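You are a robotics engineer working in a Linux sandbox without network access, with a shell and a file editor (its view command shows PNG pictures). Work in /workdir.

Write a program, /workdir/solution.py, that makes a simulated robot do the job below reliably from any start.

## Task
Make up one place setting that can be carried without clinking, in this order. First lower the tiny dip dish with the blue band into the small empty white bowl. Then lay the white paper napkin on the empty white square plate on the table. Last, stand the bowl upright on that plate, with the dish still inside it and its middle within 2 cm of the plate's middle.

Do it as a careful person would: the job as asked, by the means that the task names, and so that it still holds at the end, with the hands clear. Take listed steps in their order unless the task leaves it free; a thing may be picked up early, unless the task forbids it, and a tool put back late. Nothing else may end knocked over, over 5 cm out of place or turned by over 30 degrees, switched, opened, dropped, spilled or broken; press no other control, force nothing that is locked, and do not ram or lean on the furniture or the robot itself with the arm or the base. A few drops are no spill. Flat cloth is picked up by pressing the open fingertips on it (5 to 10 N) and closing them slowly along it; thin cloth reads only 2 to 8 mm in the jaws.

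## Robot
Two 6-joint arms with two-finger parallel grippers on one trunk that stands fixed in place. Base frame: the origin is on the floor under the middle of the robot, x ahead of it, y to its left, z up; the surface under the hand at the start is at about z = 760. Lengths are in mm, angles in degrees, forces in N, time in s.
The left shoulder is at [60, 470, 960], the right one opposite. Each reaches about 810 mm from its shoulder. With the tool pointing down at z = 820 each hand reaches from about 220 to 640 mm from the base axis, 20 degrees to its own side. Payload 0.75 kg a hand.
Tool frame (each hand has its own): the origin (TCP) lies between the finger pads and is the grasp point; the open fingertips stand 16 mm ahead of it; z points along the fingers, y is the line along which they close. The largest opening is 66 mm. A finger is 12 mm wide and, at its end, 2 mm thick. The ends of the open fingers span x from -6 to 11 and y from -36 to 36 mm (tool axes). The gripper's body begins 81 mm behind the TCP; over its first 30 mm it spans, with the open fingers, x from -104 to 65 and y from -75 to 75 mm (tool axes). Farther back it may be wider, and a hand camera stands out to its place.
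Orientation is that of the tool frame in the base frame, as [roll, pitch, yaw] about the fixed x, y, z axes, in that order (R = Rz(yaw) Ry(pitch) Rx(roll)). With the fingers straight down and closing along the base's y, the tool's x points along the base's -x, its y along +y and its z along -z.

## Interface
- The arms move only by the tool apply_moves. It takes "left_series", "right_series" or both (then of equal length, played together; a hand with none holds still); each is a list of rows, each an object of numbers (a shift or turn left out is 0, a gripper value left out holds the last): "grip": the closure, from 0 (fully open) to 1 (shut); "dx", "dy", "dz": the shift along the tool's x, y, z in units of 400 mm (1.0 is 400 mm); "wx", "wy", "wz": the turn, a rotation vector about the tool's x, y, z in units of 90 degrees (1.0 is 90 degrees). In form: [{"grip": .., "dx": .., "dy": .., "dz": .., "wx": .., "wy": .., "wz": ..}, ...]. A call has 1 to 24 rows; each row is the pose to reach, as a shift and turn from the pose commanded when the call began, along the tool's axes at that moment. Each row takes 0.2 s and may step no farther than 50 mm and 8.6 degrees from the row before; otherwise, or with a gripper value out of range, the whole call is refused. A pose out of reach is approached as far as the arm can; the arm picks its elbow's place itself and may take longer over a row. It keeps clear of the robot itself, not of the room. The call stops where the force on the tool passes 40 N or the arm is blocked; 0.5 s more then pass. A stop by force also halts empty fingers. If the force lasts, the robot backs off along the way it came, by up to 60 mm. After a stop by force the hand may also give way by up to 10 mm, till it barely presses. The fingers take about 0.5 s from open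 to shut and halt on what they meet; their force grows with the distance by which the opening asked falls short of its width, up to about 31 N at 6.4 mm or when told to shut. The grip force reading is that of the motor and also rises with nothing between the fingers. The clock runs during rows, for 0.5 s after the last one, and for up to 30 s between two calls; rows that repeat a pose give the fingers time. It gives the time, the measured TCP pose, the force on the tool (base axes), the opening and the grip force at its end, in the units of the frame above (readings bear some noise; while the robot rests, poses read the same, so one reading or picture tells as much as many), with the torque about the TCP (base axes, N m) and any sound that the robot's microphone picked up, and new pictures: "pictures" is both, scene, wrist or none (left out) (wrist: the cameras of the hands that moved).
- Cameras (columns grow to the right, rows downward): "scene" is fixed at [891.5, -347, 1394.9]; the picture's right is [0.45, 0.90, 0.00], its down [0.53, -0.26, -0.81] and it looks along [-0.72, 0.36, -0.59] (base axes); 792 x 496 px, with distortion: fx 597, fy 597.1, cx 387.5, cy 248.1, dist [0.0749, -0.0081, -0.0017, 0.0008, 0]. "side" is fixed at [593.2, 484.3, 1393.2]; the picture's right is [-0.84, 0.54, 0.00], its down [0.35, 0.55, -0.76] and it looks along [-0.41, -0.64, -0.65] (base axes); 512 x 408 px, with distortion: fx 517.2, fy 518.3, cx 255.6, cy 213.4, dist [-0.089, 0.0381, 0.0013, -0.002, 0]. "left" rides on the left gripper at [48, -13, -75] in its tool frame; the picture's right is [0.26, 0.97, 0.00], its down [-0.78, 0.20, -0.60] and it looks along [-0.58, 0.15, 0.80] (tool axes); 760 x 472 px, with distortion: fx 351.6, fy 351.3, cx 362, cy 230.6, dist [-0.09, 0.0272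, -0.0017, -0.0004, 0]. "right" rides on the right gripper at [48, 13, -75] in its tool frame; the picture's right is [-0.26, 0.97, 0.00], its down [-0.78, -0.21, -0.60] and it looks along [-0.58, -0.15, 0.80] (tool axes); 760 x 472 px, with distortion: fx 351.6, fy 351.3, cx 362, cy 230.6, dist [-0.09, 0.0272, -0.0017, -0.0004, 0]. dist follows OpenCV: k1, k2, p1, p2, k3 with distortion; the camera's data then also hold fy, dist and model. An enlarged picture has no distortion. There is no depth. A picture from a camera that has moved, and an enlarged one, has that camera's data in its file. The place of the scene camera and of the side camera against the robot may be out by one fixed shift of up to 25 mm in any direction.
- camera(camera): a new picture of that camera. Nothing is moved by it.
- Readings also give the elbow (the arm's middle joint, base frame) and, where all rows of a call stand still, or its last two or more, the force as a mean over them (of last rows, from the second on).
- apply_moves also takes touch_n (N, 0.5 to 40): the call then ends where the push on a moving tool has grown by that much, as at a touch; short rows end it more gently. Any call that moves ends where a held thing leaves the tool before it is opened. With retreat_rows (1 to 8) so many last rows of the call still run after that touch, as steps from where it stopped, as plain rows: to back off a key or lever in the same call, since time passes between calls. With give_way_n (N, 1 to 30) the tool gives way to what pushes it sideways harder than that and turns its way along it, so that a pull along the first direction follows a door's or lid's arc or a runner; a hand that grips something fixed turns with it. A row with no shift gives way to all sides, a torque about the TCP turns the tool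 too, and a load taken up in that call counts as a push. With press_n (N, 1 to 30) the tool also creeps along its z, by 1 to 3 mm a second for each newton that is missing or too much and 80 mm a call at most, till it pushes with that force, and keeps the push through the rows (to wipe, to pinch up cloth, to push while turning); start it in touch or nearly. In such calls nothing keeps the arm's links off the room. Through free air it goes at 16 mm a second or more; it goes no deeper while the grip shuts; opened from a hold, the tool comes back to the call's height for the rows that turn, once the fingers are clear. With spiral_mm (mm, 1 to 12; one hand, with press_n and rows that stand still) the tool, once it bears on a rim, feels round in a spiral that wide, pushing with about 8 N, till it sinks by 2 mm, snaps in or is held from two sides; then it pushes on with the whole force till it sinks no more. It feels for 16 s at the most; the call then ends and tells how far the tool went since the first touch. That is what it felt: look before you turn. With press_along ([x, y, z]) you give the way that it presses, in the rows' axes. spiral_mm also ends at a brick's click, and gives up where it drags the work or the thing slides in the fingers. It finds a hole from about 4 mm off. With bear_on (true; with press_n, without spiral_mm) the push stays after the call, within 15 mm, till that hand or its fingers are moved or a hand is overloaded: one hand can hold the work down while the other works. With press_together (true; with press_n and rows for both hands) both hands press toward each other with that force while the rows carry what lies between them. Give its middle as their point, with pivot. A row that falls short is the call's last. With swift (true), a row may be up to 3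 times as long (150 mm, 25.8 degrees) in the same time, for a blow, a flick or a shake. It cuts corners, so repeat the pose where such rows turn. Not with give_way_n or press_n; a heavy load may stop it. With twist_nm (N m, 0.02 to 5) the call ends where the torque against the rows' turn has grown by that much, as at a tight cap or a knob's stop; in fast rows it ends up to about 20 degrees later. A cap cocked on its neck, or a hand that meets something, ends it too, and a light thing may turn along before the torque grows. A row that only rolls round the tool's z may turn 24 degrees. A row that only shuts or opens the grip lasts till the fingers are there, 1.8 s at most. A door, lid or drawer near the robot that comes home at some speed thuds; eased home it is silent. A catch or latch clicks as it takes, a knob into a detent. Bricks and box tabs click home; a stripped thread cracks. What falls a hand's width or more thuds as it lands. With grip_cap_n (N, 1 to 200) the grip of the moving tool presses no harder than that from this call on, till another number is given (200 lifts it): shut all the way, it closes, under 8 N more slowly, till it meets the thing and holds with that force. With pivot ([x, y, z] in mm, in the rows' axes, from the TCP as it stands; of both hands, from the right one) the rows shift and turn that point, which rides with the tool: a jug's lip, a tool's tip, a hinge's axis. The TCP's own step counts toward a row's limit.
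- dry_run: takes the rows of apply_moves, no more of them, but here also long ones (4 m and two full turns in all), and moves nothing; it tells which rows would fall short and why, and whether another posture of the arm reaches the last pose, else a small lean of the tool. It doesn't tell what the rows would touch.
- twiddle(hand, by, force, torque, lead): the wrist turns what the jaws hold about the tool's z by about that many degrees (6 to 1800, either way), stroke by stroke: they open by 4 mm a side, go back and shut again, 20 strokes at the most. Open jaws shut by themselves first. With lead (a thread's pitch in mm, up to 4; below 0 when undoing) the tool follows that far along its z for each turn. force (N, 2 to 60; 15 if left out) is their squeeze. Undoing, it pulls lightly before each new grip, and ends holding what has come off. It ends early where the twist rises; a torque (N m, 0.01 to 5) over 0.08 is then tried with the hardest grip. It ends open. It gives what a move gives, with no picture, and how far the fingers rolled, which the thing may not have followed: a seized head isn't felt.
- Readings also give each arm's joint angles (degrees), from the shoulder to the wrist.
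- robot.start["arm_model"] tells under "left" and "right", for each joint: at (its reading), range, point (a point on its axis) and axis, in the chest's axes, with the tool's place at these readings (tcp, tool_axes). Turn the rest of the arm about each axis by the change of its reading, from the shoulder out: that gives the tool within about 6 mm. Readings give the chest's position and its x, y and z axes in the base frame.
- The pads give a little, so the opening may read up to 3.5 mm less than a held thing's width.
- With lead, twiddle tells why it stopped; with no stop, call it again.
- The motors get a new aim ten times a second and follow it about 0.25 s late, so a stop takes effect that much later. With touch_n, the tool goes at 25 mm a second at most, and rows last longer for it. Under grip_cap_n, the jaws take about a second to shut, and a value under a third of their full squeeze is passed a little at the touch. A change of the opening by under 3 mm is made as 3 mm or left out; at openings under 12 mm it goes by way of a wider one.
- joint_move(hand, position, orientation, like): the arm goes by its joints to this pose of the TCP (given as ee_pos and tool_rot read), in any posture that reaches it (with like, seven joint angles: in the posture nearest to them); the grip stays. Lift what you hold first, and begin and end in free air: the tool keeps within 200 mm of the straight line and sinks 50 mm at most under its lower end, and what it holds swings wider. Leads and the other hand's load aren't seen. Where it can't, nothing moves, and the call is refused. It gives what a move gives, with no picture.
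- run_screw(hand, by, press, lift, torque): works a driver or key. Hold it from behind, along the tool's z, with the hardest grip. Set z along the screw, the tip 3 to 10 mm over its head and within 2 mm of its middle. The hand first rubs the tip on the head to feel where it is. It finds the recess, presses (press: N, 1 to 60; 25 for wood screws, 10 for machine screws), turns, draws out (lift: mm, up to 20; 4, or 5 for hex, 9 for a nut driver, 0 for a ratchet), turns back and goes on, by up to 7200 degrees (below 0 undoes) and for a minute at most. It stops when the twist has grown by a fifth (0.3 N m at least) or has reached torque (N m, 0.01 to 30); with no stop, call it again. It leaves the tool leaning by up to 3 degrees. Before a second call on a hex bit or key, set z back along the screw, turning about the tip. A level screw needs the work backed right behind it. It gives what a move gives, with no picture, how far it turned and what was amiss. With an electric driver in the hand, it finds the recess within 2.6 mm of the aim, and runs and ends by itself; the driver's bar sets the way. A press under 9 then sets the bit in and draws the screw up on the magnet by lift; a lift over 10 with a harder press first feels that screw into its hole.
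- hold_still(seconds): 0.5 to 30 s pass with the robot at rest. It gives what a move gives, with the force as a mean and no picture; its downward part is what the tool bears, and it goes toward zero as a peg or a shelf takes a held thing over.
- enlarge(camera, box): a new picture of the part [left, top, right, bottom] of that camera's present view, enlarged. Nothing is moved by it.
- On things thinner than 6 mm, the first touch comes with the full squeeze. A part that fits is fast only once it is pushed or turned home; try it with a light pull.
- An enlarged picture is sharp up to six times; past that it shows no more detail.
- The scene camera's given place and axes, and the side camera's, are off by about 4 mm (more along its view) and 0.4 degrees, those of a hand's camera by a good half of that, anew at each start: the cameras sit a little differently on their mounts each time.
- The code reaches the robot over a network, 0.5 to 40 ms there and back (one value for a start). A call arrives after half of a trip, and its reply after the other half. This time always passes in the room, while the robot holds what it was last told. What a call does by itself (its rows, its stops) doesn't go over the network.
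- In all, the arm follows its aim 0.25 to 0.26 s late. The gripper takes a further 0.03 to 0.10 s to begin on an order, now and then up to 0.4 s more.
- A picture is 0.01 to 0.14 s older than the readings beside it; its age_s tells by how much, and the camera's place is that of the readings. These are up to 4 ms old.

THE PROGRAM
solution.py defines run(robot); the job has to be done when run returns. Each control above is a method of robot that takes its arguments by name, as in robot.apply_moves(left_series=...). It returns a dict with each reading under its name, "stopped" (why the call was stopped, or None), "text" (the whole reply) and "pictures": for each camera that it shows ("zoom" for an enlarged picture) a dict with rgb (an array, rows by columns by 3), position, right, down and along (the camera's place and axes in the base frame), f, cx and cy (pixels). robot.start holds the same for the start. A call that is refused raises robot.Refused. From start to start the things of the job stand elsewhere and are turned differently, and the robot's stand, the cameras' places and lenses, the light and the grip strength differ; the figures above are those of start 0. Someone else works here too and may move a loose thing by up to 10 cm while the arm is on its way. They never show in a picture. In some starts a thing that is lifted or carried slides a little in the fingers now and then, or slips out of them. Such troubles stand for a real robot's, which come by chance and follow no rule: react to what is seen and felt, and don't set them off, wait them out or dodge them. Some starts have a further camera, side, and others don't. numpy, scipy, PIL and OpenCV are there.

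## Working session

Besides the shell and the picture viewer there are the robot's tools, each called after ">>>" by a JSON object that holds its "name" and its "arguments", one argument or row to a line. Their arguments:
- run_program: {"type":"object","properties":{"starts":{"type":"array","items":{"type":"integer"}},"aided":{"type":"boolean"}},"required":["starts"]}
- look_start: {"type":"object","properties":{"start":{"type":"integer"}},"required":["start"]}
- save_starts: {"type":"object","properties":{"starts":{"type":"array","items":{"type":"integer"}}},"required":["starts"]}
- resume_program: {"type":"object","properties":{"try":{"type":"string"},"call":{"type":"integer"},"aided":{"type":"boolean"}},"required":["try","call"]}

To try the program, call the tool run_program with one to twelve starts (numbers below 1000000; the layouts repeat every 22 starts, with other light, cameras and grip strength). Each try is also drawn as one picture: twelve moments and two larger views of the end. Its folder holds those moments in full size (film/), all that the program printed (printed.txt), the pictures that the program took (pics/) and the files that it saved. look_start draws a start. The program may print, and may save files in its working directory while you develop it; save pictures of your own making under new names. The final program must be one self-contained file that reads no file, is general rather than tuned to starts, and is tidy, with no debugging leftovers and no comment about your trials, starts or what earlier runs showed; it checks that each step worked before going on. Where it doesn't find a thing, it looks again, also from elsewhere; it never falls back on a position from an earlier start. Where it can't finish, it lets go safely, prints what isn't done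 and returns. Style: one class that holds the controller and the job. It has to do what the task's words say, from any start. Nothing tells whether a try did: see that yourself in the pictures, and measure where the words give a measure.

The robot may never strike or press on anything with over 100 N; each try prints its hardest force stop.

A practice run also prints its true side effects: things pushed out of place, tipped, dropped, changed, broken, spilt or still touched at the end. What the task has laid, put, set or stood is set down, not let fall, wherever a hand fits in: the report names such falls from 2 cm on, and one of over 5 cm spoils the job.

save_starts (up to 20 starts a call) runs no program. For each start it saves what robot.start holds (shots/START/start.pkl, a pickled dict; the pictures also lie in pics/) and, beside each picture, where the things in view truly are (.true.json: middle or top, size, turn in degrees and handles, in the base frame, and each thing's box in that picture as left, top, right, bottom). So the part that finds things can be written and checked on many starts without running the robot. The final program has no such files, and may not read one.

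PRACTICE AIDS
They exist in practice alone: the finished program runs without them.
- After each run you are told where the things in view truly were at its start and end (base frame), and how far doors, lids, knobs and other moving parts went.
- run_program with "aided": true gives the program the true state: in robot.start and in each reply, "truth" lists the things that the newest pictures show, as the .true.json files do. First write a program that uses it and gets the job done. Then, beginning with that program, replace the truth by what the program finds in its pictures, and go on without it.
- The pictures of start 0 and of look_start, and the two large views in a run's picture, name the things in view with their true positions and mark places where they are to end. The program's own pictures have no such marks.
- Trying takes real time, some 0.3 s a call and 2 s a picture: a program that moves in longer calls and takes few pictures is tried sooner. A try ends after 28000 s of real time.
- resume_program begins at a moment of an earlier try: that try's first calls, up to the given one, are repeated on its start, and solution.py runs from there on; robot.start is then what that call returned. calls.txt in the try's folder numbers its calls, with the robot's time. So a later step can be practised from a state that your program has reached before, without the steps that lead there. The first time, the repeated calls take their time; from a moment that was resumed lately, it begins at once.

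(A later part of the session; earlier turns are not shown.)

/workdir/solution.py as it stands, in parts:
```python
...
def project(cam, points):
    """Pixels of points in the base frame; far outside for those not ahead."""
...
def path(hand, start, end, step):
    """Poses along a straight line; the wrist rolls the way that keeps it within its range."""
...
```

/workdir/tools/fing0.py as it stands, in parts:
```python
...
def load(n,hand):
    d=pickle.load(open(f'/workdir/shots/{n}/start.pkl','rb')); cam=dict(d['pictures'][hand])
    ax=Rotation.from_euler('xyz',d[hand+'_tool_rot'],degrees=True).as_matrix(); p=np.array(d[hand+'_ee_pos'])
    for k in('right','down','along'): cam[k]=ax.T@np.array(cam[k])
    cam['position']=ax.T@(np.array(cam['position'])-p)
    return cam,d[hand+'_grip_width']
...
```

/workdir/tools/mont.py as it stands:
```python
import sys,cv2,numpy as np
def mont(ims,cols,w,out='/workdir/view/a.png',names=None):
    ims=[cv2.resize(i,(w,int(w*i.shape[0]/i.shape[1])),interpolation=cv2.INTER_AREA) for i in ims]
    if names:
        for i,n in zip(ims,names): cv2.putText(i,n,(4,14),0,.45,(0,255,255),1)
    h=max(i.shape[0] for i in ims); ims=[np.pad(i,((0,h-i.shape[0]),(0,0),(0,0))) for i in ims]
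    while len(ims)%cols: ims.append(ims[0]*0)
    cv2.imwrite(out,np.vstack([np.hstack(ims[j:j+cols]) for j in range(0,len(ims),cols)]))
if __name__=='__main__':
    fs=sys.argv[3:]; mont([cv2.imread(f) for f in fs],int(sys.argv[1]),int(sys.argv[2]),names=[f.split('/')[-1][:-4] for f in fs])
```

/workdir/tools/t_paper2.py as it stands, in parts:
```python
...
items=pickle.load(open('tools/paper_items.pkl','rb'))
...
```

View /workdir/view/a.png

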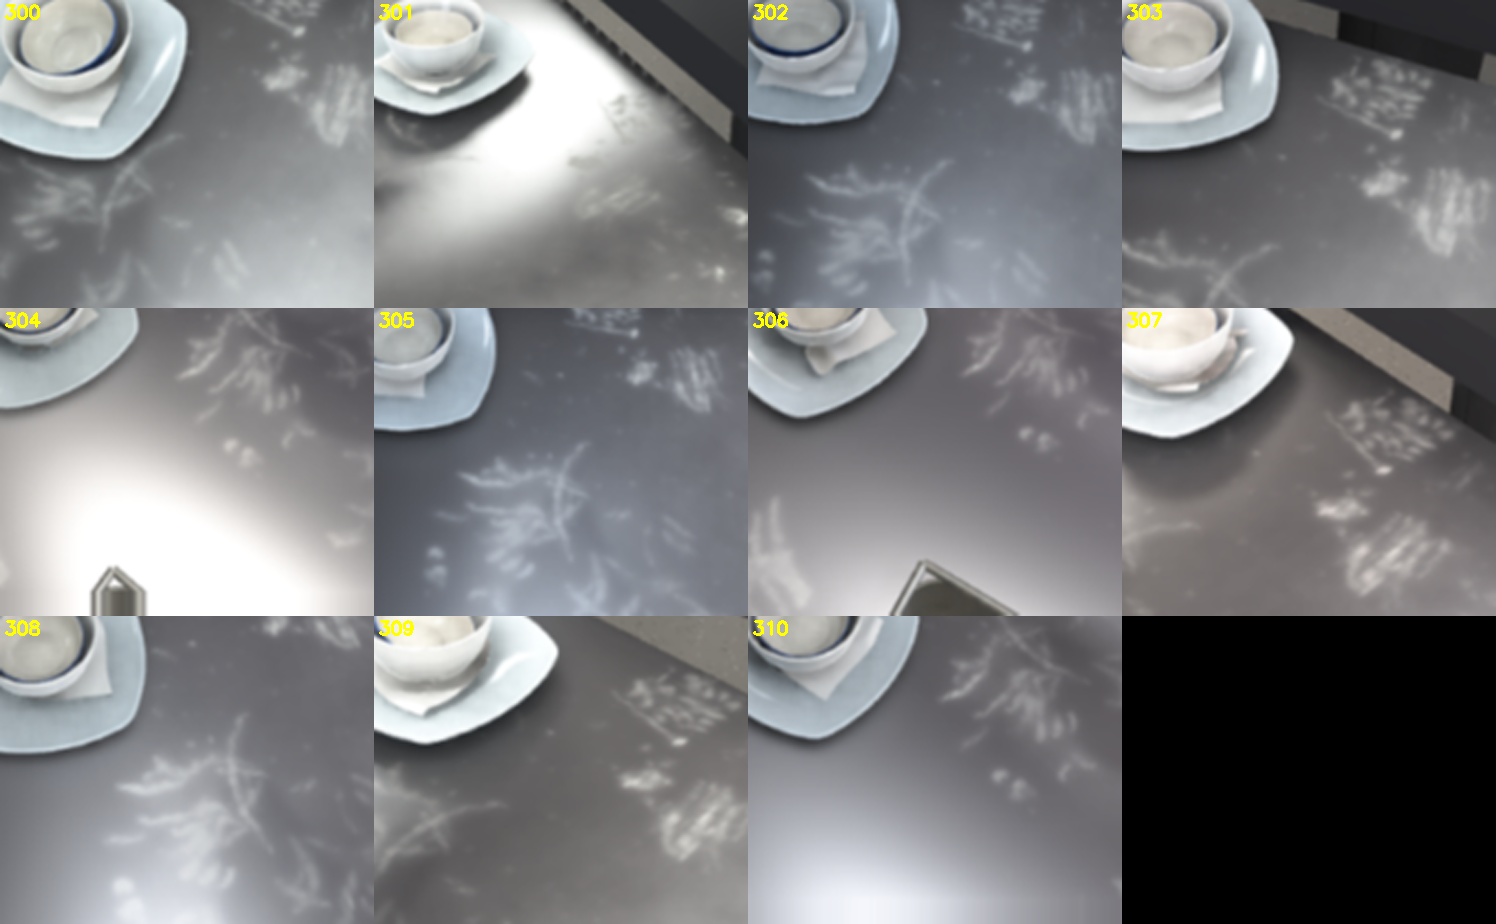

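View /workdir/runs/044_start309/film.png

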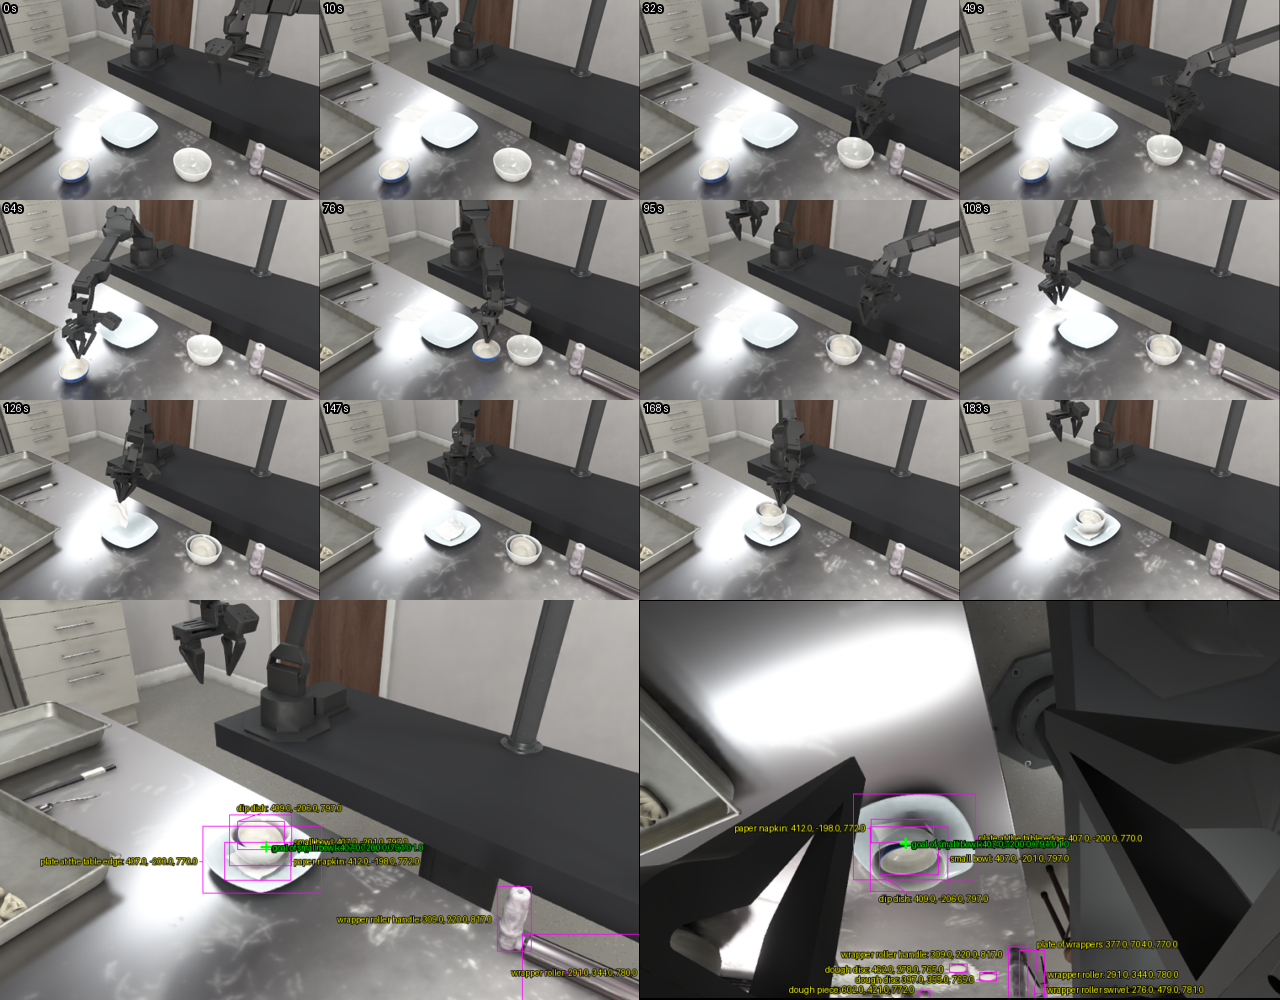

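View /workdir/runs/044_start303/film.png

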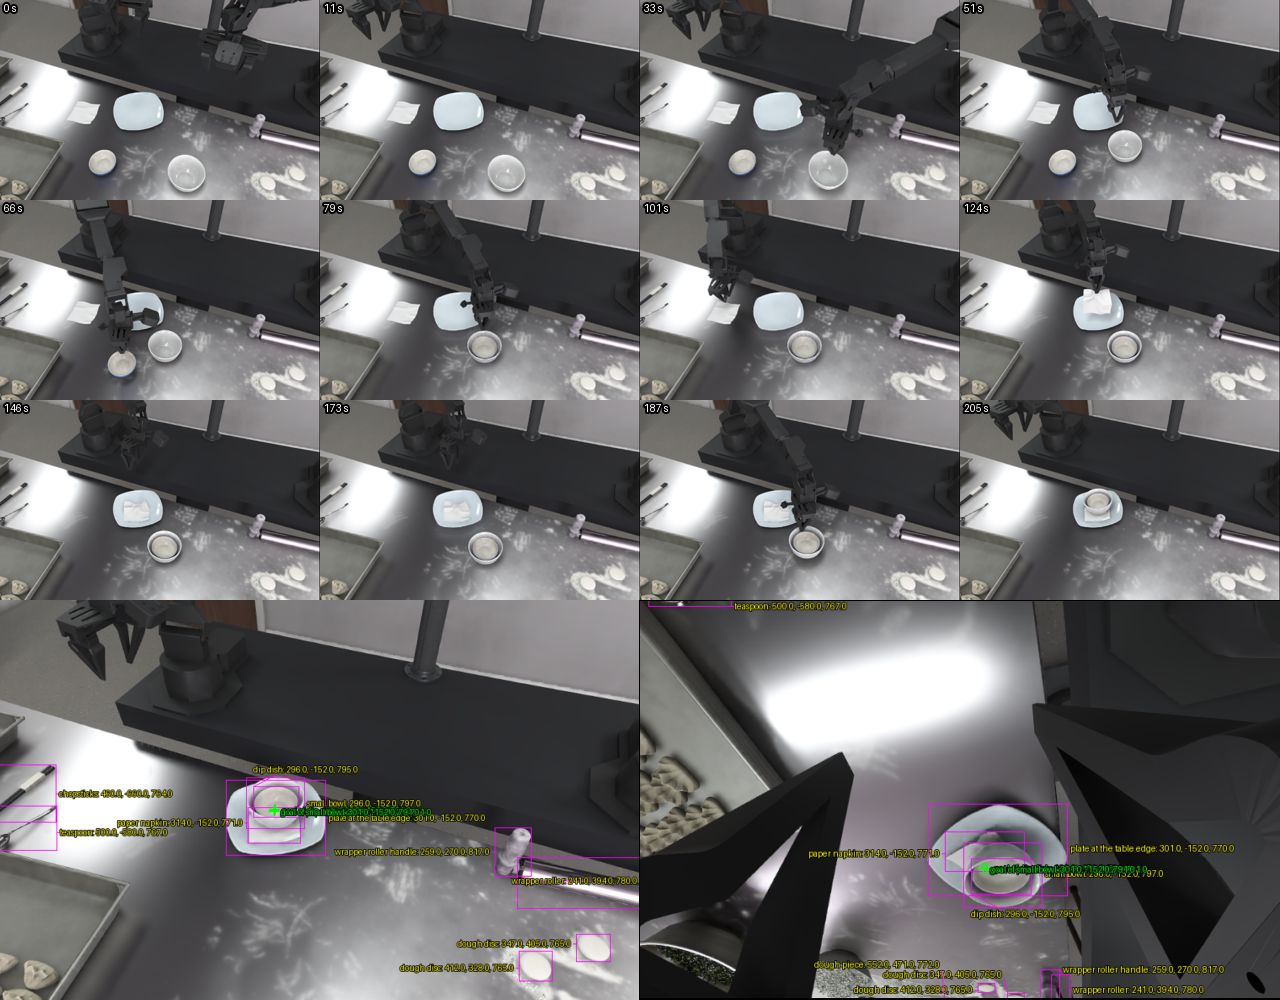

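```bash
cd /workdir && cat > tools/ends.py <<'E'
import glob,cv2,numpy as np,json,sys
sys.path.insert(0,'/workdir')
import solution as S
run=sys.argv[1]; ends=eval(sys.argv[2]); tiles=[]
for s,p in ends.items():
    im=cv2.imread(sorted(glob.glob(f'runs/{run}_start{s}/film/*.png'))[-1])
    c=json.load(open(sorted(glob.glob(f'runs/{run}_start{s}/pics/*scene*.json'))[0]))
    cam={k:np.array(v) if isinstance(v,list) else v for k,v in c.items()}
    u,v=S.project(cam,np.array([p[0],p[1],790.]))[0]*640/792
    t=cv2.resize(cv2.getRectSubPix(im,(150,120),(float(u),float(v))),None,fx=2.2,fy=2.2,interpolation=cv2.INTER_CUBIC)
    cv2.putText(t,str(s),(4,18),0,0.6,(0,255,255),2); tiles.append(t)
while len(tiles)%4: tiles.append(tiles[0]*0)
cv2.imwrite('view/ends.png',np.vstack([np.hstack(tiles[i:i+4]) for i in range(0,len(tiles),4)]))
E
python3 tools/ends.py 044 "{300:(402,-215),301:(392,-162),302:(382,-115),303:(301,-152),304:(316,-177),305:(336,-192),306:(321,-164),307:(330,-155),308:(335,-169),309:(407,-200),310:(387,-69)}"; ls runs/044_start309/pics/*.png | head -16; head -24 runs/044_start309/calls.txt | tr '\n' ';'; python3 tools/mont.py 3 500 $(ls runs/044_start309/pics/*left*.png | sed -n 2,7p)
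```

```text
runs/044_start309/pics/000_left.png
runs/044_start309/pics/000_right.png
runs/044_start309/pics/000_scene.png
runs/044_start309/pics/000_side.png
runs/044_start309/pics/007_scene.png
runs/044_start309/pics/008_side.png
runs/044_start309/pics/011_left.png
runs/044_start309/pics/013_left.png
runs/044_start309/pics/018_left.png
runs/044_start309/pics/020_left.png
runs/044_start309/pics/022_left.png
runs/044_start309/pics/026_left.png
runs/044_start309/pics/030_left.png
runs/044_start309/pics/043_right.png
runs/044_start309/pics/044_scene.png
runs/044_start309/pics/045_side.png
1 0.9 s joint_move;2 5.1 s apply_moves;3 5.8 s joint_move;4 10.4 s apply_moves;5 10.4 s camera;6 10.4 s camera;7 20.5 s apply_moves;8 20.5 s camera;9 22.6 s apply_moves;10 22.7 s camera;11 24.0 s apply_moves;12 25.7 s apply_moves;13 26.6 s apply_moves;14 26.6 s camera;15 28.1 s apply_moves;16 28.1 s camera;17 30.3 s apply_moves;18 30.3 s camera;19 31.8 s apply_moves;20 33.5 s apply_moves;21 33.5 s camera;22 37.1 s apply_moves;23 38.9 s apply_moves;24 38.9 s camera;
```

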